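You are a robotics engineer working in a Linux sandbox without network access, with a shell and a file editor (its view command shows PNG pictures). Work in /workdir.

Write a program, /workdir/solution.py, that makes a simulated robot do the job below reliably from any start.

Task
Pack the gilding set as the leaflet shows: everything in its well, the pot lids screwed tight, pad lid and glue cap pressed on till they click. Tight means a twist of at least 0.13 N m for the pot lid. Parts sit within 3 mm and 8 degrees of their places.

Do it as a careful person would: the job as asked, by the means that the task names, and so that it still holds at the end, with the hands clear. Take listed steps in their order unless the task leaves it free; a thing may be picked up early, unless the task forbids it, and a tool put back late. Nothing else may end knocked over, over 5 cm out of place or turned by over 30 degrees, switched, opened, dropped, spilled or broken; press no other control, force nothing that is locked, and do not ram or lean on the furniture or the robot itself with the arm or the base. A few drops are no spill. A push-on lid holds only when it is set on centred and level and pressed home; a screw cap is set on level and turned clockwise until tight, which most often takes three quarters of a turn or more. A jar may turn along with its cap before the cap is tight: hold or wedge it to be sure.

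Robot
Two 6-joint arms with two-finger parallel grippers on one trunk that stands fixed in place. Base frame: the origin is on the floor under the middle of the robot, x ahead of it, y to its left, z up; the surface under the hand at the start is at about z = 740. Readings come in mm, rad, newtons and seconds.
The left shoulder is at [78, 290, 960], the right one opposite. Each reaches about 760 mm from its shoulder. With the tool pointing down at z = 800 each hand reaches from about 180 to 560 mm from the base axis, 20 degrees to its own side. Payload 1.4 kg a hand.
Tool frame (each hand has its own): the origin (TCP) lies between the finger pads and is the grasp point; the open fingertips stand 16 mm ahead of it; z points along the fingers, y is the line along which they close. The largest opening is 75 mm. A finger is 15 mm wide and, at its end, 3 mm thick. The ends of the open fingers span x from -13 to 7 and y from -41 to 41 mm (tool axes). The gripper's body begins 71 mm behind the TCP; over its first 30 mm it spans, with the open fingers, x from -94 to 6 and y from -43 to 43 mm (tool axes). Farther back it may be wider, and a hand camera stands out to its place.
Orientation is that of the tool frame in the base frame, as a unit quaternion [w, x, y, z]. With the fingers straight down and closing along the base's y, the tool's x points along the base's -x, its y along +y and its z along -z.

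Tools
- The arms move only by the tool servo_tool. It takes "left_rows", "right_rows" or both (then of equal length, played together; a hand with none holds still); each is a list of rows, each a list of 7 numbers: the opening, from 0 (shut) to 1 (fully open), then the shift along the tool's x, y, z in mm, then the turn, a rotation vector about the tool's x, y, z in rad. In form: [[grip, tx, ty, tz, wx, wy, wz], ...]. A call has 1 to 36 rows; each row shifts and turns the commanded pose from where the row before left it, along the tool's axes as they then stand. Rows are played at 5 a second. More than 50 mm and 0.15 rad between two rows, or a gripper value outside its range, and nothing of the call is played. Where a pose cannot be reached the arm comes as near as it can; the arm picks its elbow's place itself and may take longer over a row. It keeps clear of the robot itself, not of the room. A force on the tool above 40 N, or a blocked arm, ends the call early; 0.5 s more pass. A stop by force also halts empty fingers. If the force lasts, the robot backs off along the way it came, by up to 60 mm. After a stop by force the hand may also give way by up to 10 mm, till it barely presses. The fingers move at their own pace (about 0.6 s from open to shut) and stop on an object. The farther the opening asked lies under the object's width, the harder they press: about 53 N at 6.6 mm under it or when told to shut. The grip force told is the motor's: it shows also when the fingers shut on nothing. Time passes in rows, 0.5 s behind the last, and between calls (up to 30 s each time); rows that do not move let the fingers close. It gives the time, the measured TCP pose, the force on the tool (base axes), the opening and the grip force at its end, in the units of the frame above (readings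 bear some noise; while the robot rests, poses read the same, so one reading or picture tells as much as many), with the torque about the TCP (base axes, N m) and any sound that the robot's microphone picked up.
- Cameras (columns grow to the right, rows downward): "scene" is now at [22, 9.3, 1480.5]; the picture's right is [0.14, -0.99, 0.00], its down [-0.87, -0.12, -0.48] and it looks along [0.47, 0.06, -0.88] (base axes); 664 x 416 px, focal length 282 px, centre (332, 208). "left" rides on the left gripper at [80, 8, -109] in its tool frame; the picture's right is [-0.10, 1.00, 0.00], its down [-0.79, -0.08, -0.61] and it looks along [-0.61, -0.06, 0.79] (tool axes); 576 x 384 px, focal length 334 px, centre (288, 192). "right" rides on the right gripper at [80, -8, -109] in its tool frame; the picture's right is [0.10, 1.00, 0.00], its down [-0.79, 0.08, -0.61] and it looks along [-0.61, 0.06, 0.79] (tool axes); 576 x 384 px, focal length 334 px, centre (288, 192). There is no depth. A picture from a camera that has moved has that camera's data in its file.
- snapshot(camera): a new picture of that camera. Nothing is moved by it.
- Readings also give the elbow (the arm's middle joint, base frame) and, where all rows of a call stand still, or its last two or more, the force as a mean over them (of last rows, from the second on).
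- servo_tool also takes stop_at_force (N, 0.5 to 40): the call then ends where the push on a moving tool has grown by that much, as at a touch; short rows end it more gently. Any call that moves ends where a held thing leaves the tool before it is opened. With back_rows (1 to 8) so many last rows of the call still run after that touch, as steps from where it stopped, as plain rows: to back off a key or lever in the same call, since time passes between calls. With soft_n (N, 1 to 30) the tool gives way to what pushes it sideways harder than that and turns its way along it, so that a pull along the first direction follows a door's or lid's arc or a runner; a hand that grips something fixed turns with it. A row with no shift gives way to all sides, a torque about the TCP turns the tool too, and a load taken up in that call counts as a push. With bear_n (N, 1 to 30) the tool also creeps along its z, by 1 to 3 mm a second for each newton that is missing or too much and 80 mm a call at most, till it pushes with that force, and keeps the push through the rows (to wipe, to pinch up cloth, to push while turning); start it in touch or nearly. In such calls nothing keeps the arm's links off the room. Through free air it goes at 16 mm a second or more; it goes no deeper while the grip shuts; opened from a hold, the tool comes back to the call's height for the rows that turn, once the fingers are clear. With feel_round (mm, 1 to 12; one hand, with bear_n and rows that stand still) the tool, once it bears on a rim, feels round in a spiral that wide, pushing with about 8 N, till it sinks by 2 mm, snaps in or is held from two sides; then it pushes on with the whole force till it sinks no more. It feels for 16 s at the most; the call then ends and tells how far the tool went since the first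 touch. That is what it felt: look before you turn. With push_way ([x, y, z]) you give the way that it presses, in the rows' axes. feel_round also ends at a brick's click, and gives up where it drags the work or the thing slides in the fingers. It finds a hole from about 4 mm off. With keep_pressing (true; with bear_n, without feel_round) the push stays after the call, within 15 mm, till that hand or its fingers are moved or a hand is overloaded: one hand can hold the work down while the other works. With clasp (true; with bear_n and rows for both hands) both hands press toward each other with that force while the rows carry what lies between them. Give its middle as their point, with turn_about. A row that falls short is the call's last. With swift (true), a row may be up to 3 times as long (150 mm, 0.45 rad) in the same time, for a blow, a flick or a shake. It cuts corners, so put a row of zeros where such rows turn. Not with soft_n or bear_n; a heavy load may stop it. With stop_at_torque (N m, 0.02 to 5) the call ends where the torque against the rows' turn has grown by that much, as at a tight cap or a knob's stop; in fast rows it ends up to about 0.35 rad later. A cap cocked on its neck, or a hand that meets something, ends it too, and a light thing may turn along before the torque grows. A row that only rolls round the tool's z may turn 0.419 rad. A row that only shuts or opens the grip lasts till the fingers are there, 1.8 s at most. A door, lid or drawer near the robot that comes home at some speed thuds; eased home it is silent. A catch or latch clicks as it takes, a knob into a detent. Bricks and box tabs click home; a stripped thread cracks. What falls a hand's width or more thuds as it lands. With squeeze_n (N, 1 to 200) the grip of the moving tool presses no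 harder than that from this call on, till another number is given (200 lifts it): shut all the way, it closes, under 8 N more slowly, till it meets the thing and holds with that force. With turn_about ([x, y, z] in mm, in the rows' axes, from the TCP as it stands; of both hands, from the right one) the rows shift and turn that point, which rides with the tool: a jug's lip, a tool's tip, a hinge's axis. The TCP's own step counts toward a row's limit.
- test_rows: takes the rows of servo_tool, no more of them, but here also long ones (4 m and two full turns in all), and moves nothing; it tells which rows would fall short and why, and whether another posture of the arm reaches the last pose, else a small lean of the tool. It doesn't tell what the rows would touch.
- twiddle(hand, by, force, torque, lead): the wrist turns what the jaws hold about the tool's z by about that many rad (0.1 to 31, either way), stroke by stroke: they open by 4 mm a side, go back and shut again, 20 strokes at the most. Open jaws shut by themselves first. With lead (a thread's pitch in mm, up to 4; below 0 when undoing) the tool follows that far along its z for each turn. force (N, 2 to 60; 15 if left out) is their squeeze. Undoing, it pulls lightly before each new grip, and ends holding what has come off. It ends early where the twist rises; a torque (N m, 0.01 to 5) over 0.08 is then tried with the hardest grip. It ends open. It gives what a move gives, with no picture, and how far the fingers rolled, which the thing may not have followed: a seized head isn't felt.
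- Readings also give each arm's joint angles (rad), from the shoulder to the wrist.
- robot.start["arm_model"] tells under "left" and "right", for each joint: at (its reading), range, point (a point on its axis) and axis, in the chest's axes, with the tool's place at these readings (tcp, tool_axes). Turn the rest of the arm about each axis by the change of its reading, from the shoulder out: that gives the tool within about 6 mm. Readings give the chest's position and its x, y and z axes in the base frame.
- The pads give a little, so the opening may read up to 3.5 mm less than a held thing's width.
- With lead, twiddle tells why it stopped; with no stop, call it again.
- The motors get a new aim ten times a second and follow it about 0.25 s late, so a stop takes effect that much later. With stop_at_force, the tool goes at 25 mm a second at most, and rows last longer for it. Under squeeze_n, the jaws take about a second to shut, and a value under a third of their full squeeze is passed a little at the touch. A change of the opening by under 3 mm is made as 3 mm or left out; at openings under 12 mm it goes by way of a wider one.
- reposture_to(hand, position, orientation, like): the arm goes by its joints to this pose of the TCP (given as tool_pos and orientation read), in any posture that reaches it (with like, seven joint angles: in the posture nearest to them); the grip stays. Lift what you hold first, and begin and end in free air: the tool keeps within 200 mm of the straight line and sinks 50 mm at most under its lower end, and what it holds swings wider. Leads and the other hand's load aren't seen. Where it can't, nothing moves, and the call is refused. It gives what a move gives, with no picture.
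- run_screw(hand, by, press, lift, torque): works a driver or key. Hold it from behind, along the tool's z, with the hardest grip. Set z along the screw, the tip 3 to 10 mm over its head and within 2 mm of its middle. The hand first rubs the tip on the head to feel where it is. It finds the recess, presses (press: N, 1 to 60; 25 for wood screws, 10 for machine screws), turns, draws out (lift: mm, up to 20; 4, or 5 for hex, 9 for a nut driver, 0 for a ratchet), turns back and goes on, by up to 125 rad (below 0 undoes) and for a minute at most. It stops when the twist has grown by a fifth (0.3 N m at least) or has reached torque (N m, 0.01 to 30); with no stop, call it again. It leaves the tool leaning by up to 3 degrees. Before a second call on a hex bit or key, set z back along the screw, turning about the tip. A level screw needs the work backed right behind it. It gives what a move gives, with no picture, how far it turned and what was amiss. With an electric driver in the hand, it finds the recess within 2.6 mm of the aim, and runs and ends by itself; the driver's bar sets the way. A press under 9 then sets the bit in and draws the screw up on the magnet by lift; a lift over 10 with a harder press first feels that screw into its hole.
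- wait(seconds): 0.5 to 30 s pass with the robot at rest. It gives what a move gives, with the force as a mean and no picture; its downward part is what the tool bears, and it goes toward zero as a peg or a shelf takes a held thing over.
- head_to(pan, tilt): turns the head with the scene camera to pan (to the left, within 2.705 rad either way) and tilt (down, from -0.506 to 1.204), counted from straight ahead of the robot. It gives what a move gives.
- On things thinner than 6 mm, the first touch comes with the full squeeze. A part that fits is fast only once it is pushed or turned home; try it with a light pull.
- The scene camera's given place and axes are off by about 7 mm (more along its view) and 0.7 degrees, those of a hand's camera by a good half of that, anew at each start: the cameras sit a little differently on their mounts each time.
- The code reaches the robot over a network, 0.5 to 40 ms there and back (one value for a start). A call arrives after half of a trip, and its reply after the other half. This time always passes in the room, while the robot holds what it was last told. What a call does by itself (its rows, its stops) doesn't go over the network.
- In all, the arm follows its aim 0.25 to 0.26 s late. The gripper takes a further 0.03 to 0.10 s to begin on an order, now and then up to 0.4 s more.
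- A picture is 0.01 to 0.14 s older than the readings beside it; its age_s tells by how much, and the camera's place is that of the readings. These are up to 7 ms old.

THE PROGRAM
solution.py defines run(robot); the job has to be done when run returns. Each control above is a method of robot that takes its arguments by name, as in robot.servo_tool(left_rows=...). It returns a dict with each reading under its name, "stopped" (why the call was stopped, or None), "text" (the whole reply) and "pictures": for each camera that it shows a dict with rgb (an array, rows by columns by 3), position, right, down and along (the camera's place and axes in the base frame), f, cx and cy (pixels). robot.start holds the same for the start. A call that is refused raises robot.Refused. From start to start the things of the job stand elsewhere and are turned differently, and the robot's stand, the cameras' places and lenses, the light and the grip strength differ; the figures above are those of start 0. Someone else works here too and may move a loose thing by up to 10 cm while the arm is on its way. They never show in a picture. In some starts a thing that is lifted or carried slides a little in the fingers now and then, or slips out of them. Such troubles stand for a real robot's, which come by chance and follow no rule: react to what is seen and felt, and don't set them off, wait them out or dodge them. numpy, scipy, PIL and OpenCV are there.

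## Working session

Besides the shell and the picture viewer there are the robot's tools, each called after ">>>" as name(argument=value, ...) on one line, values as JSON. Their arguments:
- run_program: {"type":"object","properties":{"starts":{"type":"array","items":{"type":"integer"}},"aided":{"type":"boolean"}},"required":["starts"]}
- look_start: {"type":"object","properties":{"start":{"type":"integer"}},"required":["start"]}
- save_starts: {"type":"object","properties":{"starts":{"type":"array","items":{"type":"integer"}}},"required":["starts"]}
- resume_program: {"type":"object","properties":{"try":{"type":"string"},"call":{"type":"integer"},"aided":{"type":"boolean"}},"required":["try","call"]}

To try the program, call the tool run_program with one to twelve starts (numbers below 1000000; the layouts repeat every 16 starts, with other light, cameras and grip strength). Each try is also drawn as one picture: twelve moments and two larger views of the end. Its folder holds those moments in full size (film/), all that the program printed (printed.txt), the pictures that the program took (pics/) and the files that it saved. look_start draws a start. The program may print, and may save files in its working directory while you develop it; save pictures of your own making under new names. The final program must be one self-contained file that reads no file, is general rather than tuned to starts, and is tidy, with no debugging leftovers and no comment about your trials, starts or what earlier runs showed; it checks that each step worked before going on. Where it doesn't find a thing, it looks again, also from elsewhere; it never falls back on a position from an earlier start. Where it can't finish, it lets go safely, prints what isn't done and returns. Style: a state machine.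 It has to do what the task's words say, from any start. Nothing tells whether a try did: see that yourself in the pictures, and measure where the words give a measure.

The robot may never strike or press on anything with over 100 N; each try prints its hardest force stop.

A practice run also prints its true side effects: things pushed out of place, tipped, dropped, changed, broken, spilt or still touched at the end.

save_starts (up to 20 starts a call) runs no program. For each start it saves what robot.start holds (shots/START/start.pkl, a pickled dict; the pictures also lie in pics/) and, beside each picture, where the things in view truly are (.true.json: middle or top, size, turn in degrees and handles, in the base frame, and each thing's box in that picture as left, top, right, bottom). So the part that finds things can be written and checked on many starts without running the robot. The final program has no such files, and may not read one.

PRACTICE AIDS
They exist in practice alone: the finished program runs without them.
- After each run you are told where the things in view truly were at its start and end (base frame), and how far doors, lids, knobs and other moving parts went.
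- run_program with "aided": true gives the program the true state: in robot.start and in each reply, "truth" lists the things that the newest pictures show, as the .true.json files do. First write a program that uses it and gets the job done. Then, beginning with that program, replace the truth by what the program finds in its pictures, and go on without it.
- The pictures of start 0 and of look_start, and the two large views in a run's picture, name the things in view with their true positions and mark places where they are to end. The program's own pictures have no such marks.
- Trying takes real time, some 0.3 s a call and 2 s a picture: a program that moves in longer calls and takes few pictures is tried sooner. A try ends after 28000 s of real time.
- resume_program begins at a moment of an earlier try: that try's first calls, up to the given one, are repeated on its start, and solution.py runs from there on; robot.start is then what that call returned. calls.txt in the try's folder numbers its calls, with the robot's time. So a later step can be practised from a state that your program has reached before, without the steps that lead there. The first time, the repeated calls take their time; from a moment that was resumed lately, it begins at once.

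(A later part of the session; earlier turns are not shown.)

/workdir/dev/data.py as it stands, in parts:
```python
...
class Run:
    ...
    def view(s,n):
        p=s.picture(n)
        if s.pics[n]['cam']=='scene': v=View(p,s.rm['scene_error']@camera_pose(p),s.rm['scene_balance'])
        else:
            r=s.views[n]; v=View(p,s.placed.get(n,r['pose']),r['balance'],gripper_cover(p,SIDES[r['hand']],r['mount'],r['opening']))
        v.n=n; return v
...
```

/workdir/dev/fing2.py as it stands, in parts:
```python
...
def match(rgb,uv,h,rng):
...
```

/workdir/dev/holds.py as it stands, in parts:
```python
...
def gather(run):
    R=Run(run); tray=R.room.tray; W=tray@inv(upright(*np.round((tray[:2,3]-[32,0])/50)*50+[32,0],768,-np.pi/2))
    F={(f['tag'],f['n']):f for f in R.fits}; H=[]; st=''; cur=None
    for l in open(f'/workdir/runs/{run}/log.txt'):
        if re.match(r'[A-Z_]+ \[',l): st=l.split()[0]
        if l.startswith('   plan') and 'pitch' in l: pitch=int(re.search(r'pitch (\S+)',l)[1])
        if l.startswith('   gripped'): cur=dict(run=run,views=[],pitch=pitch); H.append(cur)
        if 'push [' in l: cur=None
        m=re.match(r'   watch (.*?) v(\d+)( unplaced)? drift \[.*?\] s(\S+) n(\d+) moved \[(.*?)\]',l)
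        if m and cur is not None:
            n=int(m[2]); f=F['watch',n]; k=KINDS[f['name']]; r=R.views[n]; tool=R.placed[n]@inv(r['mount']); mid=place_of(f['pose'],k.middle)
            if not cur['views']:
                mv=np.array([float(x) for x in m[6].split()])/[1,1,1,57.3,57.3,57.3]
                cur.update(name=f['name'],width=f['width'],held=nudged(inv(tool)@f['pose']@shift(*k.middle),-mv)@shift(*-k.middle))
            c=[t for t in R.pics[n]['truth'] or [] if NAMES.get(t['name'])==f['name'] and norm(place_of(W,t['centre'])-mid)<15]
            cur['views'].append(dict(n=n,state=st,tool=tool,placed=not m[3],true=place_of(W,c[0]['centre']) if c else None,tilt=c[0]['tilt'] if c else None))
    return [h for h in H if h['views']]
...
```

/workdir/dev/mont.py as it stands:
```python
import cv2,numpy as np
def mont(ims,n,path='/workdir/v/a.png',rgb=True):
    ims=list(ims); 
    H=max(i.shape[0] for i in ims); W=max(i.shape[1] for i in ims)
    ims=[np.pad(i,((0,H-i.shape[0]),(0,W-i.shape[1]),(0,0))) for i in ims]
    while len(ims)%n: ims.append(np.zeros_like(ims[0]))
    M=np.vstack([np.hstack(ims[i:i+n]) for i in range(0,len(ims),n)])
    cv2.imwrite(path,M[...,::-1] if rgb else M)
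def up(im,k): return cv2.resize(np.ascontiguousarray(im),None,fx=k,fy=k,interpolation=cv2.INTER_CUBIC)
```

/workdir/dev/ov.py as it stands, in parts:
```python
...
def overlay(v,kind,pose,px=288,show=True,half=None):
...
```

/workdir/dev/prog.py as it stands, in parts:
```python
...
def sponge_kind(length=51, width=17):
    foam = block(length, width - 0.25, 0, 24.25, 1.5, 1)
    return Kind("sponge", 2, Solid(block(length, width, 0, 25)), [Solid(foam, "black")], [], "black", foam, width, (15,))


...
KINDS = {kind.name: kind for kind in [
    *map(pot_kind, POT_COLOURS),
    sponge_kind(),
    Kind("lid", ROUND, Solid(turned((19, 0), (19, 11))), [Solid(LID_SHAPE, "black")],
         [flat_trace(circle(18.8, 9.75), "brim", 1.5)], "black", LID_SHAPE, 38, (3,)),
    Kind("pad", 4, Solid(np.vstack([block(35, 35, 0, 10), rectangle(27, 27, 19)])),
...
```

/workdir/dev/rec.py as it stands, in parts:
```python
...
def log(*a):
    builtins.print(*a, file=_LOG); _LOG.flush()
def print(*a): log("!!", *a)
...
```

```bash
cd /workdir/runs; python3 - <<'E'
import re,glob,collections
D=collections.defaultdict(list)
for r in sorted(glob.glob('029_start*')):
    for l in open(r+'/log.txt'):
        m=re.match(r'   sits (.*?) v(\d+)( unplaced)? drift \[.*?\] (\w+) \[r(\S+) e(\S+)',l)
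        if m:
            if m[1] in('star','heart') and m[4]=='True': continue
            if m[4]=='True': D[m[1]].append(float(m[5]))
            if m[4]!='True' or float(m[5])<.62: print(r[-2:],re.sub(r'drift \[.*?\] ','',l).strip()[5:230])
for k,v in D.items(): print(k,np.percentile(v,[0,10,50,100]) if 0 else sorted(v)[:6],sorted(v)[len(v)//2],len(v))
E
```

```text
64 brush v1056 True [r0.46 e4.1 [-0.8  0.7 -0.1] 1] [r0.44 e3.9 [-0.3  0.6  0.1] 2] [r0.46 e4.0 [ 0.4 -2.1  0.4] 10] [r0.11 e0.6 [-0.6  1.3 11.6] 5] est-true [-0.2  0.4 -0.5] tilt 0/0 yaw -75/179
64 brush v1156 None [r0.41 e3.2 [ 0.2  1.3 -0.1] 0] [r0.41 e3.2 [-0.1  0.9  0.2] 4] [r0.27 e1.7 [-0.2  0.1  6.8] 3] [r0.20 e1.2 [ 0.3  0.4 10.5] 3] est-true [-0.2  0.4 -0.5] tilt 0/0 yaw -75/179
64 brush v1158 True [r0.47 e4.5 [-1.4 -0.2 -0.1] 1] [r0.48 e4.7 [-0.   0.5 -1.4] 3] [r0.31 e2.4 [-1.9 -0.2  9. ] 11] [r0.17 e1.1 [-2.  -0.2 11.7] 4] est-true [-0.2  0.4 -0.5] tilt 0/0 yaw -75/179
65 lid v1048 None [r0.44 e3.9 [ 0.2 -0.2  0.1] 0] [r0.47 e4.4 [0.7 0.7 2.4] 6] [r0.49 e4.5 [0.8 0.8 2.6] 6] [r0.30 e2.4 [0.7 0.8 8.6] 10] est-true [0.2 0.2 0. ] tilt 0/0 yaw 120/55
65 lid v1052 True [r0.50 e4.7 [ 0.  -0.1  0.1] 0] [r0.51 e4.9 [0.7 1.  2.7] 4] [r0.55 e5.5 [0.7 1.1 2.9] 5] [r0.32 e2.6 [0.5 0.8 8.4] 12] est-true [ 0.1 -0.2  0. ] tilt 0/0 yaw 0/171
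65 brush v1055 None [r0.39 e3.0 [ 0.4  0.4 -0. ] 0] [r0.41 e3.1 [ 0.2 -0.3 -0.4] 1] [r0.24 e1.5 [0.7 1.  8.5] 2] [r0.16 e0.9 [ 0.6  0.6 12.6] 7] est-true [-0.2  0.4 -0.5] tilt 0/0 yaw 180/-119
65 brush v1057 True [r0.50 e4.9 [-1.4 -0.9 -0.2] 1] [r0.50 e4.9 [-1.  -0.7 -0.4] 3] [r0.36 e3.1 [-2.3 -1.4  9.7] 11] [r0.16 e1.0 [-1.8 -0.9 11. ] 0] est-true [-0.2  0.4 -0.5] tilt 0/0 yaw 180/-119
66 brush v1107 True [r0.47 e4.2 [-0.   0.7 -0.1] 1] [r0.56 e5.3 [ 1.9 -2.2 -0.8] 10] [r0.56 e5.2 [ 1.7 -1.8 -0. ] 9] [r0.25 e1.7 [ 0.1 -0.6  8.5] 2] est-true [-0.2 -0.6 -0.5] tilt 0/0 yaw -60/-177
67 sponge v626 False [r0.96 e7.2 [0.5 0.7 0. ] 0] [r1.00 e9.5 [-3.1  0.8  5.8] 4] [r1.03 e10.0 [-3.   0.7  6. ] 3] [r1.08 e10.7 [-2.6  0.5  5.7] 5] est-true [-2.8  0.1  6.2] tilt 5/0 yaw -0/-90
67 brush v851 True [r0.50 e4.6 [-0.3  1.5 -0.1] 1] [r0.46 e4.1 [ 0.3  1.1 -0.5] 2] [r0.51 e4.6 [ 0.7 -1.8  0.3] 11] [r0.13 e0.7 [-1.4  1.6 12.1] 3] est-true [-0.2 -1.6 -0.5] tilt 0/0 yaw -30/124
67 brush v951 None [r0.37 e2.8 [ 0.8  1.6 -0.1] 0] [r0.36 e2.7 [ 0.   0.6 -0.6] 3] [r0.24 e1.5 [-0.4 -0.4  5.1] 3] [r0.14 e0.7 [ 0.3  0.5 10. ] 1] est-true [-1.2 -1.6 -0.5] tilt 0/0 yaw -30/124
67 brush v953 None [r0.44 e4.1 [-0.9  0.4 -0.1] 0] [r0.45 e4.2 [ 0.3  1.4 -0.9] 4] [r0.32 e2.6 [-0.8  0.6  8.2] 11] [r0.16 e1.0 [-4.1 -0.3 15. ] 2] est-true [-1.2 -1.6 -0.5] tilt 0/0 yaw -30/124
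67 brush v956 None [r0.40 e3.5 [ 0.6 -0.4 -0.1] 0] [r0.41 e3.6 [ 0.3  0.  -0.6] 0] [r0.31 e2.4 [0.5 0.  8.5] 14] [r0.18 e1.2 [ 1.7 -2.1 12.4] 5] est-true [-1.2 -1.6 -0.5] tilt 0/0 yaw -30/124
67 brush v959 None [r0.41 e3.7 [-0.5  2.  -0.1] 0] [r0.42 e3.8 [-0.   1.3 -0.9] 0] [r0.22 e1.5 [0.3 0.9 6.6] 4] [r0.10 e0.5 [-0.9  2.5 12.1] 5] est-true [-1.2 -1.6 -0.5] tilt 0/0 yaw -30/124
67 brush v961 True [r0.46 e4.4 [-0.9  0.2 -0.1] 0] [r0.46 e4.3 [-0.7  0.5 -0.3] 2] [r0.27 e2.0 [-1.7 -0.3  9.4] 9] [r0.19 e1.3 [-2.5 -0.7 12.6] 11] est-true [-1.2 -1.6 -0.5] tilt 0/0 yaw -30/124
68 sponge v747 False [r0.93 e6.5 [0.9 0.7 0. ] 0] [r1.00 e7.5 [-1.4  0.9  4.6] 3] [r0.99 e9.1 [-2.1  0.7  5.9] 5] [r1.00 e9.5 [-2.4  0.8  6.8] 6] est-true [-2.6  0.2  7.3] tilt 6/0 yaw 180/90
68 brush v945 True [r0.46 e4.2 [ 0.1 -0.1 -0. ] 1] [r0.46 e4.1 [ 0.5 -0.5 -1. ] 1] [r0.43 e3.6 [ 1.8 -2.5  0.7] 9] [r0.18 e1.2 [-1.4  1.9 14.8] 2] est-true [-1.2 -0.6 -0.5] tilt 0/0 yaw -120/11
68 lid v1034 None [r0.12 e0.6 [0.6 0.  0. ] 0] [r0.20 e1.3 [ 1.3  2.2 11.3] 19] [r0.20 e1.3 [ 1.6  2.6 13. ] 14] [r0.12 e0.6 [ 1.9  3.  14.2] 3] est-true [ 1.1 -0.5  0. ] tilt 0/0 yaw -30/-17
68 brush v1042 None [r0.36 e2.7 [ 1.8  1.2 -0.1] 0] [r0.37 e2.9 [ 0.1 -0.6 -1.4] 3] [r0.22 e1.3 [-0.4 -1.3  5.1] 1] [r0.11 e0.5 [ 1.5  0.9 12.3] 4] est-true [-1.2 -0.6 -0.5] tilt 0/0 yaw -120/11
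68 brush v1042 None [r0.40 e3.5 [ 0.3  0.9 -0.1] 0] [r0.42 e3.8 [ 0.4  0.  -1.4] 1] [r0.18 e1.1 [0.4 0.8 8.3] 8] [r0.20 e1.3 [0.5 0.  6.1] 1] est-true [-1.2 -0.6 -0.5] tilt 0/0 yaw -120/11
68 brush v1042 None [r0.39 e2.8 [ 0.7  0.4 -0.1] 0] [r0.39 e2.8 [ 0.6 -0.9 -0.6] 2] [r0.24 e1.4 [0.6 0.2 7.1] 14] [r0.16 e0.7 [ 0.6  1.9 10.7] 7] est-true [-1.2 -0.6 -0.5] tilt 0/0 yaw -120/11
68 brush v1044 True [r0.47 e4.5 [-0.5 -0.2 -0.1] 1] [r0.49 e4.7 [ 0.1  0.3 -0.6] 2] [r0.35 e2.7 [ 0.1 -0.1  7.6] 13] [r0.21 e1.4 [-1.2 -0.3 10.9] 3] est-true [-1.2 -0.6 -0.5] tilt 0/0 yaw -120/11
69 pad v630 True [r0.51 e4.4 [ 0.3 -0.1 -0. ] 2] [r0.61 e5.5 [ 0.  -3.4  3.9] 3] [r0.50 e4.2 [0.2 0.1 5.4] 10] [r0.43 e3.3 [ 0.1 -1.9 12. ] 2] est-true [ 0.8  6.2 -3.5] tilt 0/10 yaw -180/89
69 sponge v733 False [r0.93 e6.7 [0.2 0.7 0. ] 0] [r1.04 e8.0 [-1.2  0.6  1.7] 9] [r1.03 e9.8 [-3.1  0.5  5. ] 5] [r1.06 e10.5 [-2.8  0.4  5.4] 6] est-true [-2.  -0.2  5.9] tilt 6/0 yaw -0/-90
70 brush v821 True [r0.47 e4.4 [-1.2  0.1 -0.1] 1] [r0.47 e4.3 [-0.8 -0.4 -1.2] 1] [r0.21 e1.4 [-0.4 -1.   5. ] 6] [r0.17 e1.0 [-0.6  0.6  9. ] 1] est-true [ 0.8  0.4 -0.5] tilt 0/0 yaw -30/-141
70 cap v888 False [r0.20 e0.7 [ 0.7 -0.1 -0. ] 0] [r1.01 e7.5 [12.8 -8.   3.1] 4] [r0.20 e0.8 [-1.2  0.7  3.1] 5] [r0.30 e1.3 [ 2.  -0.7  8.5] 8]
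70 cap v890 False [r0.26 e1.0 [-1.7 -0.1 -0.1] 0] [r0.97 e6.4 [ 9.4 -6.6  3. ] 16] [r0.21 e0.7 [ 0.1 -0.4  5.2] 3] [r0.26 e1.0 [-0.3 -0.5 11.3] 8]
72 sponge v658 False [r0.97 e7.3 [1.  0.6 0.1] 0] [r0.95 e7.1 [ 1.2  0.7 -0.2] 1] [r1.07 e10.5 [-1.8  0.6  4.8] 4] [r1.06 e10.4 [-2.1  0.6  5.5] 4] est-true [-3.   0.   5.3] tilt 4/0 yaw 180/-90
72 brush v795 None [r0.42 e3.6 [-1.1  1.5 -0.1] 1] [r0.47 e4.2 [-0.6  1.1 -1.1] 2] [r0.22 e1.4 [-1.   1.1  7.1] 5] [r0.17 e1.0 [-0.5  0.9  9.2] 1] est-true [-0.   0.4 -2.1] tilt 1/0 yaw -30/-59
72 brush v797 True [r0.49 e4.7 [-0.4 -0.3 -0.1] 0] [r0.49 e4.7 [-0.5  0.5 -1. ] 0] [r0.51 e4.0 [-0.4 -0.5  8.9] 12] [r0.28 e2.0 [-0.1 -0.9 10. ] 2] est-true [ 0.8 -1.6 -0.5] tilt 0/0 yaw -30/-59
72 lid v892 True [r0.54 e4.8 [ 0.2 -0.1  0. ] 0] [r0.54 e4.9 [-0.1  0.4  1. ] 2] [r0.52 e4.6 [-0.5  1.2  3.3] 6] [r0.23 e1.3 [-0.1  0.8  9.4] 4] est-true [0.1 0.5 0. ] tilt 0/0 yaw -105/64
72 brush v900 None [r0.44 e4.2 [-1.6  0.6 -0.1] 0] [r0.52 e5.0 [-0.4  1.3 -1.5] 2] [r0.32 e2.6 [-0.8  0.7  7.2] 12] [r0.21 e1.5 [-3.8 -0.2 13.6] 6] est-true [ 0.8 -1.6 -0.5] tilt 0/0 yaw -30/-59
72 brush v903 True [r0.47 e4.5 [ 0.2 -0.3 -0.2] 0] [r0.47 e4.5 [-0.3  0.5 -1.1] 1] [r0.38 e3.2 [-1.2  1.5  6.3] 18] [r0.20 e1.3 [ 1.1 -1.8  9.6] 6] est-true [ 0.8 -1.6 -0.5] tilt 0/0 yaw -30/-59
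75 sponge v675 False [r0.93 e6.7 [0.5 0.6 0. ] 0] [r1.02 e9.8 [-0.3  0.6  2.5] 6] [r1.02 e9.9 [-3.   0.4  6. ] 3] [r1.02 e10.0 [-2.6  0.2  6.1] 6] est-true [-2.8 -0.2  6.6] tilt 6/0 yaw -0/90
75 brush v894 True [r0.48 e4.6 [-0.9  0.1 -0.1] 1] [r0.49 e4.5 [-0.4 -0.5 -1.2] 1] [r0.30 e2.2 [ 0.  -1.3  4.2] 9] [r0.19 e1.2 [-1.7  1.2 10.8] 3] est-true [ 0.8  0.4 -0.5] tilt 0/0 yaw -180/124
75 brush v1136 None [r0.37 e2.8 [ 0.7  1.2 -0.1] 0] [r0.38 e2.9 [-0.5 -0.2 -1.1] 2] [r0.25 e1.6 [-0.3  0.1  6.3] 2] [r0.16 e0.8 [ 0.3  0.6 11.1] 1] est-true [ 0.8  0.4 -0.5] tilt 0/0 yaw -180/124
75 brush v1136 None [r0.43 e3.8 [-0.9  0.  -0.1] 1] [r0.45 e4.0 [-0.6 -0.5 -1.1] 1] [r0.24 e1.7 [ 0.2 -1.3  3.8] 2] [r0.17 e1.1 [-0.4  0.9 11.5] 3] est-true [ 0.8  0.4 -0.5] tilt 0/0 yaw -180/124
75 brush v1138 True [r0.50 e4.9 [-1.3 -0.8 -0.2] 1] [r0.52 e5.1 [-0.1 -0.4 -1.4] 2] [r0.38 e3.1 [-1.4 -1.   8.5] 11] [r0.25 e1.8 [-3.3 -1.6 14.6] 5] est-true [ 0.8  0.4 -0.5] tilt 0/0 yaw -180/124
77 gold pot v153 False [r0.74 e7.4 [ 1.1 -0.1  0. ] 1] [r1.02 e11.9 [ 6.2 -1.5  3. ] 4] [r1.07 e13.1 [ 2.9 -1.1  4.1] 4] [r0.68 e7.0 [ 3.5 -0.3  9.7] 1] est-true [ 4.1  0.  -0.9] tilt 4/22 yaw 87/0
77 sponge v690 False [r0.98 e7.4 [0.4 0.6 0. ] 0] [r1.01 e7.8 [-2.2  0.6  2.4] 4] [r1.05 e10.1 [-2.9  0.6  3.9] 3] [r0.88 e7.9 [-1.7  0.1  4.4] 6] est-true [-3.1  0.1  4.4] tilt 3/0 yaw 180/-90
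77 brush v893 True [r0.47 e4.6 [ 0.5 -1.3 -0. ] 0] [r0.47 e4.6 [ 0.6 -1.4  0. ] 1] [r0.34 e2.4 [ 0.3 -2.8 10. ] 7] [r0.24 e1.6 [-0.1 -2.3 10.3] 1] est-true [-0.2  0.4 -0.5] tilt 0/0 yaw 15/-103
77 lid v962 None [r0.18 e1.1 [ 0.7 -0.   0. ] 0] [r0.20 e1.4 [ 1.1  2.2 10.3] 19] [r0.15 e0.9 [ 1.  -0.4  6. ] 10] [r0.10 e0.5 [1.2 1.4 9.6] 10] est-true [0.2 0.5 0. ] tilt 0/0 yaw -60/60
77 brush v976 None [r0.39 e3.2 [ 1.6 -0.5 -0.2] 1] [r0.43 e3.7 [-0.1 -0.3 -2.4] 1] [r0.30 e2.2 [ 0.6 -0.4  5.7] 1] [r0.15 e0.9 [ 2.  -0.1 12.5] 1] est-true [-0.2  0.4 -0.5] tilt 0/0 yaw 15/-103
77 brush v976 True [r0.46 e4.3 [-0.1  0.5 -0.1] 1] [r0.46 e4.4 [ 0.  -0.1 -0.8] 1] [r0.22 e1.5 [-0.2  0.5  8.2] 6] [r0.17 e1.0 [-0.4  1.4  9.7] 2] est-true [-0.2  0.4 -0.5] tilt 0/0 yaw 15/-103
magenta pot [0.87, 1.0, 1.02, 1.02, 1.03, 1.04] 1.07 12
gold pot [0.72, 1.03, 1.12, 1.15, 1.15, 1.17] 1.17 12
blue pot [0.97, 1.01, 1.03, 1.04, 1.04, 1.06] 1.15 12
green pot [0.96, 0.97, 1.03, 1.04, 1.05, 1.1] 1.12 12
lid [0.5, 0.54, 0.63, 0.67, 0.68, 0.69] 0.86 72
pad [0.51, 0.78, 0.83, 0.88, 0.92, 0.97] 0.97 10
sponge [0.88, 0.91, 0.93, 0.95, 0.95, 0.96] 1.02 34
pad lid [0.87, 0.88, 0.89, 0.9, 0.92, 0.97] 0.98 16
brush [0.46, 0.46, 0.46, 0.46, 0.47, 0.47] 0.47 16
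dropper [0.69, 0.77, 1.09, 1.15, 1.17, 1.21] 1.17 9
cap [0.86, 0.89, 0.89, 0.92, 0.98, 0.99] 0.99 14
```

```bash
cd /workdir/runs; for s in 64 65 67 68 72 77; do awk '/^COVER.*cap onto/{p=1} /^CHECK/{p=0} p' 029_start$s/log.txt | sed 's/drift \[[^]]*\]//; s/ T \[.*//' | cut -c1-130 | grep -v watch | awk '/^PRESS/{q=1} !q{print} q&&/heard/{print prev; print; q=2} {prev=$0}' | head -12; done
```

```text
COVER [1126] t2001 real2705 cap onto the dropper
     push [1133] [-0.  -0.  -0.3] err [-1.4 -0.3 16.   0.   0.   0.2] F [-0.1  0.2  0.6]
     push [1134] [-0.  -0.  -0.7] err [-2.3 -0.7  4.   0.3  0.3 -0.2] F [ 2.6 -0.5  0.1]
     push [1135] [-0.  -0.  -2.5] err [-1.5 -1.   2.6  0.2  0.1 -0.1] F [-0.3  0.8  3.7]
     push [1140] [ -0.  -0. -17.] err [-3.5  0.7 -2.8  1.3  0.4  0.1] F [ 1.3  0.4 17.2]
  [1141 2026.0] servo_tool {'squeeze_n': 34.0} STOP: None | heard: snap
COVER [1023] t1682 real2277 cap onto the dropper
     push [1030] [-0.  -0.  -0.3] err [-1.4  1.2 13.1 -0.3 -0.1  0.3] F [ 0.2 -1.1  1.2]
     push [1031] [-0.  -0.  -0.7] err [-1.9  1.7  0.5 -0.1  0.4  0.3] F [-1.4 -0.8  2.3]
     push [1032] [-0.  -0.  -2.5] err [-1.9  2.  -4.9  0.2  1.3  0.5] F [-1.3  0.3  3.8]
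     push [1037] [ -0.  -0. -17.] err [ -3.2   5.6 -10.8   1.2   2.2   1.1] F [ 0.2 -1.6 19. ]
  [1038 1707.4] servo_tool {'squeeze_n': 34.0} STOP: None | heard: snap
COVER [916] t1492 real2044 cap onto the dropper
     push [923] [-0.  -0.  -0.3] err [ 0.1 -0.8 12.7 -0.2 -0.1  0.1] F [1.4 1.  0.2]
     push [924] [-0.  -0.  -0.7] err [ 1.9 -0.6  5.5 -0.4 -0.9 -0. ] F [1.2 2.3 1.6]
     push [925] [-0.  -0.  -2.5] err [ 1.8 -0.2  4.5 -0.3 -0.7 -0.1] F [-1.3  0.   3.1]
     push [930] [ -0.  -0. -17.] err [-1.1  0.5 -0.6 -0.5 -0.4 -0.9] F [-0.3 -0.2 17. ]
  [931 1514.4] servo_tool {'squeeze_n': 34.0} STOP: None | heard: snap
COVER [1008] t1715 real2219 cap onto the dropper
     push [1020] [-0.  -0.  -0.3] err [-0.3 -1.4 15.5 -0.2  0.4 -0. ] F [ 0.2 -0.4 -0.2]
     push [1021] [-0.  -0.  -0.7] err [-0.5 -2.8  1.2 -0.   0.8 -0.4] F [-1.1 -6.3  0.2]
     push [1022] [-0.  -0.  -2.5] err [-1.2 -0.4 -0.3  0.5  1.1 -0.2] F [-0.3  0.3  1.2]
     push [1025] [ -0.  -0. -11.] err [-2.8  0.7 -3.8  1.2  2.7 -0.4] F [ 0.5  1.  10.7]
  [1026 1743.0] servo_tool {'squeeze_n': 25} STOP: None | heard: snap
COVER [872] t1484 real1894 cap onto the dropper
     push [879] [-0.  -0.  -0.3] err [ 1.5 -0.  14.7  0.1 -0.3 -0. ] F [1.2 0.  1. ]
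     push [880] [-0.  -0.  -0.7] err [ 0.8 -1.5  4.7 -0.  -0.1  0.1] F [-0.1  0.2  1.3]
     push [881] [-0.  -0.  -2.5] err [ 1.  -0.7  3.7  0.  -0.2  0.1] F [0.4 0.7 2.9]
     push [884] [ -0.  -0. -11.] err [ 2.5 -0.3  1.1  0.6  0.   0.2] F [-1.6  0.8 12. ]
  [885 1505.8] servo_tool {'squeeze_n': 25} STOP: None | heard: snap
COVER [937] t1597 real2210 cap onto the dropper
     push [947] [-0.  -0.  -0.3] err [ 0.8  2.5 20.2  0.4 -0.1 -0. ] F [1.1 1.  0.6]
     push [948] [-0.  -0.  -0.7] err [-0.6  0.9  5.   0.8  0.5 -0.2] F [-0.1 -0.8  0.1]
     push [949] [-0.  -0.  -2.5] err [ 0.   1.8  4.1  1.1  0.7 -0.2] F [-2.1 -1.9  2. ]
     push [953] [ -0.  -0. -14.] err [-2.6  3.6 -0.4  2.8  2.9 -1. ] F [-1.  -1.7 11.1]
  [954 1621.6] servo_tool {'squeeze_n': 28.9} STOP: None | heard: snap
```

```bash
cd /workdir/runs; for s in 64 66 67 ; do awk '/^COVER.*pad lid onto/{p=1} /^CHECK|^CHOOSE/{if(p)exit} p' 029_start$s/log.txt | sed 's/drift \[[^]]*\]//; s/ T \[.*//' | cut -c1-150 | head -19; done; grep -h -A12 "^PRESS.*pad lid" 029*/log.txt | grep -A1 "heard" | grep push | cut -c1-100
```

```text
COVER [789] t1378 real1871 pad lid onto the pad
   watch pad lid v791  s1.04 n115 moved [ 0.  -0.1  0.   0.  -0.   0. ] est-true [-0.2  0.5 -0.7] tilt 0/0 yaw -0/-90
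   watch pad lid v793  s0.99 n110 moved [-0.   0.  -0.   0.  -0.1  0.1] est-true [ 0.2  1.  -0.5] tilt 0/0 yaw -0/-90
   watch pad lid v795  s1.02 n114 moved [-0.   0.1 -0.   0.   0.1  0.1] est-true [-0.5  1.1 -0.6] tilt 0/0 yaw -0/-90
     push [796] [-0.  -0.  -0.3] err [-1.  -2.1  3.1 -0.   0.1  0. ] F [-0.9 -1.7  1. ]
     push [797] [-0.  -0.  -0.7] err [ 0.9 -1.9  0.9  0.1 -0.1 -0. ] F [8.8 6.4 0.5]
     push [798] [-0.  -0.  -2.5] err [-0.3 -2.2 -0.2 -0.1 -0.   0.1] F [-0.4 -0.9  3. ]
PRESS [798] t1391 real1896 pad lid onto the pad
     push [799] [-0. -0. -5.] err [-0.2 -2.3 -1.4  0.1 -0.3  0.2] F [1.7 2.  6.5]
     push [800] [-0. -0. -8.] err [ 0.6 -3.3 -2.8  0.1 -0.6  0.2] F [0.9 1.  8.5]
  [801 1395.2] servo_tool {'squeeze_n': 25} STOP: None | heard: snap
     push [801] [ -0.  -0. -11.] err [ 0.4 -4.2 -4.5  0.  -0.7  0.2] F [ 1.3  1.4 12.2]
     push [802] [-0. -0. -1.] err [ 1.1 -2.1 -0.4  0.9 -1.1  0.4] F [6.6 5.1 2.6]
     push [803] [-0.  -0.  -0.4] err [ 1.  -1.8 -0.2  1.2 -1.2  0.5] F [7.7 5.6 1.5]
COVER [728] t1201 real1578 pad lid onto the pad
   watch pad lid v730  s1.00 n115 moved [-0.  -0.1 -0.   0.   0.1 -0.1] est-true [0.2 0.  1.2] tilt 1/1 yaw -1/89
   watch pad lid v732  s1.01 n118 moved [ 0.   0.   0.  -0.  -0.   0.1] est-true [1.  0.3 1.3] tilt 0/0 yaw 0/90
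   watch pad lid v734  s1.00 n116 moved [ 0.  -0.   0.   0.   0.1  0.1] est-true [0.7 0.5 1.4] tilt 0/0 yaw 0/90
     push [737] [-0.  -0.  -0.3] err [ 0.2 -0.2  8.   0.   0.2  0.3] F [-1.4  1.   0.4]
     push [738] [-0.  -0.  -0.7] err [ 1.  -1.7  5.3 -0.1  0.3 -0.1] F [ 1.4 -0.7  0.3]
     push [739] [-0.  -0.  -2.5] err [ 0.7 -2.3  4.6 -0.3  0.3 -0.2] F [2.3 0.6 4.8]
PRESS [739] t1215 real1599 pad lid onto the pad
     push [740] [-0. -0. -5.] err [ 0.4 -2.3  4.2 -0.3  0.4 -0.1] F [-2.1  1.3  3.5]
     push [741] [-0. -0. -8.] err [ 0.1 -2.9  3.7 -0.3  0.9 -0.1] F [-1.3  0.5  7.4]
     push [742] [ -0.  -0. -11.] err [-0.1 -3.   3.  -0.3  1.  -0.2] F [-1.1  0.5  9.6]
     push [743] [ -0.  -0. -14.] err [-0.1 -3.   2.7 -0.1  1.3 -0.3] F [-1.9  0.3 11.6]
     push [744] [ -0.  -0. -17.] err [-0.6 -3.3  1.8 -0.1  1.6 -0.3] F [-0.5 -0.3 16.4]
     push [745] [ -0.  -0. -20.] err [-0.7 -3.4  1.3 -0.2  1.8 -0.5] F [ 0.1 -0.7 19.3]
     push [746] [ -0.  -0. -23.] err [-1.1 -3.   0.4 -0.1  1.8 -0.5] F [ 1.1 -1.4 22.2]
     push [747] [ -0.  -0. -26.] err [-1.4 -3.  -0.3 -0.1  2.2 -0.5] F [ 0.3 -0.7 24.5]
     push [748] [ -0.  -0. -29.] err [-2.8 -2.4 -1.6 -0.   2.5 -0.5] F [-0.5  1.  27.9]
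     push [749] [ -0.  -0. -32.] err [-4.8 -2.1 -5.6 -0.   3.2 -0.7] F [ 0.  -0.4 28.4]
     push [750] [-0. -0. -1.] err [ 1.1 -2.3  4.4  0.2  1.9 -0.6] F [ 3.4 -1.6  3.9]
COVER [665] t1108 real1497 pad lid onto the pad
   watch pad lid v667  s1.03 n113 moved [-0.  -0.  -0.   0.  -0.1  0. ] est-true [-0.2  1.  -0.6] tilt 0/0 yaw -0/-90
   watch pad lid v669  s0.98 n110 moved [-0. -0. -0.  0. -0.  0.] est-true [-0.6  1.1 -0.7] tilt 0/0 yaw -0/-90
   watch pad lid v671  s1.03 n113 moved [ 0.   0.  -0.  -0.   0.1  0. ] est-true [ 0.   1.4 -0.4] tilt 1/1 yaw 0/-89
     push [674] [-0.  -0.  -0.3] err [-0.1 -0.7  8.1 -0.4 -0.   0.1] F [-0.5 -0.2  2.1]
     push [675] [-0.  -0.  -0.7] err [-0.3 -2.5  3.6 -0.3  0.   0. ] F [-1.4 -0.8 -1.4]
     push [676] [-0.  -0.  -2.5] err [-0.9 -3.   2.5 -0.4  0.1  0. ] F [1.3 1.6 2.8]
PRESS [676] t1122 real1517 pad lid onto the pad
     push [677] [-0. -0. -5.] err [-1.1 -3.8  1.9 -0.5  0.   0. ] F [-1.6 -1.3  3.8]
     push [678] [-0. -0. -8.] err [-1.3 -4.4  0.9 -0.6 -0.1  0. ] F [2.6 1.6 7. ]
     push [679] [ -0.  -0. -11.] err [-1.6 -5.8  0.1 -0.7 -0.2  0.1] F [-0.4 -1.3  9.5]
     push [680] [ -0.  -0. -14.] err [-2.5 -6.9 -1.3 -0.7 -0.3  0.2] F [-4.9 -3.  13.9]
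     push [681] [ -0.  -0. -17.] err [-2.8 -7.4 -2.2 -0.7 -0.3  0.2] F [ 0.5  1.3 16.8]
     push [682] [ -0.  -0. -20.] err [-3.3 -7.8 -3.3 -0.8 -0.2  0.3] F [ 0.1  0.3 19.5]
     push [683] [-0. -0. -1.] err [-1.  -3.8  2.8  0.3 -0.8  0.5] F [-1.9 -0.4  1. ]
     push [684] [-0.  -0.  -0.4] err [-0.4 -3.7  3.5  0.3 -0.9  0.4] F [ 0.1 -0.1  0.3]
!! pad lid onto the pad: no click
     push [801] [ -0.  -0. -11.] err [ 0.4 -4.2 -4.5  0.  -0.7  0.2] F [ 1.3  1.4 12.2] T [-0.12  0.
     push [764] [ -0.  -0. -20.] err [-3.3 -2.3 -4.7 -0.4  2.1  0. ] F [-1.8 -0.9 19.8] T [ 0.02 -0.
     push [789] [ -0.  -0. -29.] err [-5.5 -2.8 -4.8 -1.3 -0.4  0.3] F [ 3.3 -1.4 28.5] T [ 0.05  0.
     push [720] [ -0.  -0. -20.] err [-0.1  1.2 -1.9  0.7  2.1 -0.6] F [-2.5  0.8 18.8] T [-0.15 -0.
     push [797] [ -0.  -0. -14.] err [-1.4 -1.9 -1.3 -0.1 -0.1 -0.1] F [ 2.4  0.5 12.7] T [-0.17  0.
     push [674] [-0. -0. -1.] err [-0.3 -2.5  1.3 -0.2 -1.7 -1.1] F [ 5.2  5.8 -1. ] T [0.03 0.03 0.
     push [686] [ -0.  -0. -14.] err [-0.7  2.2 -1.4  0.8  0.3  0.2] F [ 0.1 -0.9 14.3] T [-0.03 -0.
     push [771] [ -0.  -0. -14.] err [ 1.4 -0.4 -2.2  0.7  0.1 -0.5] F [-2.5  0.6 14.4] T [-0.07 -0.
     push [775] [ -0.  -0. -20.] err [-5.8 -4.1 -7.1 -1.8  0.6  0.5] F [ 1.   0.4 18.7] T [ 0.07 -0.
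```

```bash
cd /workdir/runs; grep -A14 "COVER: the cap" 029_start66/log.txt | sed 's/drift \[[^]]*\]//' | cut -c1-260 | head -30; grep -B3 -A3 "plan .*" 029_start66/log.txt | tail -22 | sed 's/drift \[[^]]*\]//' | cut -c1-200 | grep -B3 -A3 "pitch -45" | head
```

```text
!! COVER: the cap does not go on
RECOVER [1196] t2053 real2700 cap onto the dropper
   watch cap v1200  s1.03 n34 moved [ 0.  -0.1  0.  -0.   0.  -0. ] est-true [ 0.  -3.5 -2.5] tilt 90/105 yaw 19/160
  [1201 2062.7] servo_tool {} STOP: stopped in row 6 (right hand): the arm was blocked (hand on something outside); the commanded pose is now the measured one | stops so far: 1 / stopped in row 6 (right hand): the arm was blocked (hand on something outside); t
!! RECOVER: stopped in row 6 (right hand): the arm was blocked (hand on something outside); the commanded pose is now the measured one
RECOVER [1201] t2063 real2717 cap onto the dropper
  [1202 2064.2] servo_tool {} STOP: None | stops so far: 1
  [1203 2065.3] servo_tool {'squeeze_n': 200} STOP: None | heard: thud / stops so far: 1
  [1204 2066.9] servo_tool {} STOP: None | stops so far: 1
  [1205 2067.6] reposture_to {'hand': 'right', 'position': [258.30000000000007, -81.30000000000003, 850.4], 'orientation': [-0.30514849087000295, 0.6763291141905639, -0.5012439145110539, -0.44521665061361093], 'like': [0.3675394144533437, 0.23546383628551126, 
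CHOOSE [1205] t2068 real2725 cap onto the dropper
INSPECT [1205] t2068 real2725 cap onto the dropper
  [1206 2072.6] servo_tool {} STOP: None | stops so far: 1
   again cap v1207  None 
  [1208 2078.0] servo_tool {} STOP: None | stops so far: 1
```

```bash
cd /workdir/runs; f(){ sed 's/drift \[[^]]*\]//' | cut -c1-170; }; grep -B4 -A1 "no way to grip" 029_start64/log.txt | f | head -14;  grep -A8 "no way to grip" 029_start64/log.txt | f | tail -9; echo; grep -B5 "not between" 029_start68/log.txt | f | head -24; echo;  grep -B4 "not between\|not where" 029_start65/log.txt | f; echo;  grep -B3 "not where" 029_start77/log.txt | f | head -8
```

```text
   again star v811  None est-true [125.9 496.4  -9. ] tilt 90/0 yaw 89/57
   again star v813  r0.58 moved 1 est-true [124.4 496.4  -8.8] tilt 92/0 yaw 96/57
   tri star v815  [r0.69 [ 1.2 -0.2 -0.1] 90] [r0.81 [0. 0. 0.] 92] [r0.13 [ 0.9 -3.8  0.5] 94] est-true [124.4 496.4  -8.8] tilt 92/0 yaw 96/57
   plan None
!! star into its well: no way to grip it
CHOOSE [815] t1432 real1950 star into its well
--
   again star v817  None est-true [124.4 496.4  -8.8] tilt 92/0 yaw 96/57
   again star v819  None est-true [124.4 496.4  -8.8] tilt 92/0 yaw 96/57
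   again star v821  r0.71 moved 0 est-true [124.  496.6  -8.8] tilt 93/0 yaw 97/57
   plan None
!! star into its well: no way to grip it
CHOOSE [821] t1454 real1975 star into its well
--
!! star into its well: no way to grip it
CHOOSE [839] t1515 real2038 star into its well
INSPECT [839] t1515 real2038 star into its well
   again star v841  None est-true [137.9 421.    8. ] tilt 92/0 yaw 180/57
   again star v843  None est-true [137.9 421.    8. ] tilt 92/0 yaw 180/57
   again star v846  None est-true [137.9 421.    8. ] tilt 92/0 yaw 180/57
SEARCH [846] t1539 real2058 star into its well
   adopted [] missing ['star']
   adopted [('star', 0.97)] missing []

   again green pot v188  r0.83 moved 4 est-true [-0.4 -1.2 -0.1] tilt 90/90 yaw -92/164
   plan left final False w 36/51 pitch -100 z 18 to [333.  314.2 769. ] margins 5.3 9.9
PICK [188] t371 real395 green pot into its well
   keep green pot v191  True r0.92 est-true [-1.9  0.1  0.1] tilt 90/90 yaw -92/164
   keep green pot v194  False r0.28 est-true [-1.9  0.1  0.1] tilt 90/90 yaw -92/164
!! green pot into its well: it is not between the fingers
--
   again green pot v202  r0.68 moved 3 est-true [-0.3 -2.1  0.3] tilt 90/90 yaw -93/164
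   plan left final False w 36/51 pitch -100 z 18 to [321.2 286.9 769. ] margins 5.0 7.0
PICK [202] t411 real428 green pot into its well
   keep green pot v205  True r0.93 est-true [-2.1  0.4  0.6] tilt 91/90 yaw -92/164
   keep green pot v208  False r0.20 est-true [-2.1  0.4  0.6] tilt 91/90 yaw -92/164
!! green pot into its well: it is not between the fingers
--
   again green pot v216  r0.71 moved 3 est-true [-0.  -1.6  0.7] tilt 90/90 yaw -92/164
   plan left final False w 36/51 pitch -100 z 18 to [329.4 315.8 769. ] margins 5.1 11.4
PICK [216] t451 real461 green pot into its well
   keep green pot v219  True r0.95 est-true [-2.1  1.1  0.9] tilt 91/90 yaw -92/164
   keep green pot v222  False r0.19 est-true [-2.1  1.1  0.9] tilt 91/90 yaw -92/164
!! green pot into its well: it is not between the fingers

   again blue pot v155  r1.08 moved 2 est-true [ 0.2  0.4 -0. ] tilt 0/0 yaw 80/80
   plan left final True w 36/51 pitch 38 z 31 to [531.2 -44.1 756. ] margins 11.5 5.6
PICK [155] t306 real313 blue pot into its well
   keep blue pot v157  False r0.03 est-true [ 9.6 56.3 -0. ] tilt 0/0 yaw 80/73
!! blue pot into its well: it is not where it was
--
   plan right final False w 24/39 pitch 128 z 17 to [385.7 -94.9 763. ] margins 7.5 5.8
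PICK [911] t1499 real2021 dropper into its well
   keep dropper v913  True r1.03 est-true [ 0.1 -1.6  1. ] tilt 91/90 yaw 92/92
   keep dropper v916  False r0.45 est-true [ 0.1 -1.6  1. ] tilt 91/90 yaw 92/92
!! dropper into its well: it is not between the fingers

   plan right final True w 27/42 pitch -10 z 41 to [ 499.2 -120.5  756. ] margins 3.5 4.2
PICK [856] t1455 real2044 brush into its well
   keep brush v858  False r0.32 est-true [-0.5 -0.1  0.3] tilt 1/0 yaw 4/-114
!! brush into its well: it is not where it was
--
   plan right final True w 27/42 pitch -10 z 41 to [ 499.2 -120.5  756. ] margins 4.8 6.2
PICK [860] t1464 real2051 brush into its well
   keep brush v862  False r0.32 est-true [-0.9 -0.4  0.2] tilt 1/0 yaw -3/-114
```

```bash
cd /workdir/dev; cat > fv2.py <<'E'
# fv2.py run:n run:n ... raw + overlay crops from several runs
from ov import *
import sys
ims=[]
for a in sys.argv[1:]:
    run,n=a.split(':'); n=int(n); R=Run(glob.glob(f'/workdir/runs/{run}')[-1].split('/')[-1]); v=R.view(n)
    f=[f for f in R.fits if f['n']==n][-1]; k=KINDS[f['name']]; k=k if k.width==f['width'] else sponge_kind(width=f['width'])
    ims.append(overlay(v,k,f['pose'],240,False,half=48)); ims.append(overlay(v,k,f['pose'],240,half=48)); cv2.putText(ims[-1],a[-7:],(3,14),0,.5,(255,255,0))
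mont(ims,6)
E
./py fv2.py 029*68:191 029*68:194 029*65:916 029*77:858 029*64:813 029*64:821; grep -m3 adopted ../runs/029_start64/log.txt | cut -c1-420
```

```text
   adopted [('gold pot', 1.25), ('magenta pot', 1.14), ('brush', 1.1), ('sponge', 1.04), ('sponge', 1.03), ('green pot', 1.03), ('lid', 1.02), ('pad lid', 1.01), ('heart', 1.0), ('lid', 0.99), ('lid', 0.97), ('lid', 0.95), ('cap', 0.94), ('blue pot', 0.93), ('pad', 0.81), ('star', 0.71)] missing ['dropper']
   adopted [('dropper', 0.99)] missing []
   adopted [] missing []
```

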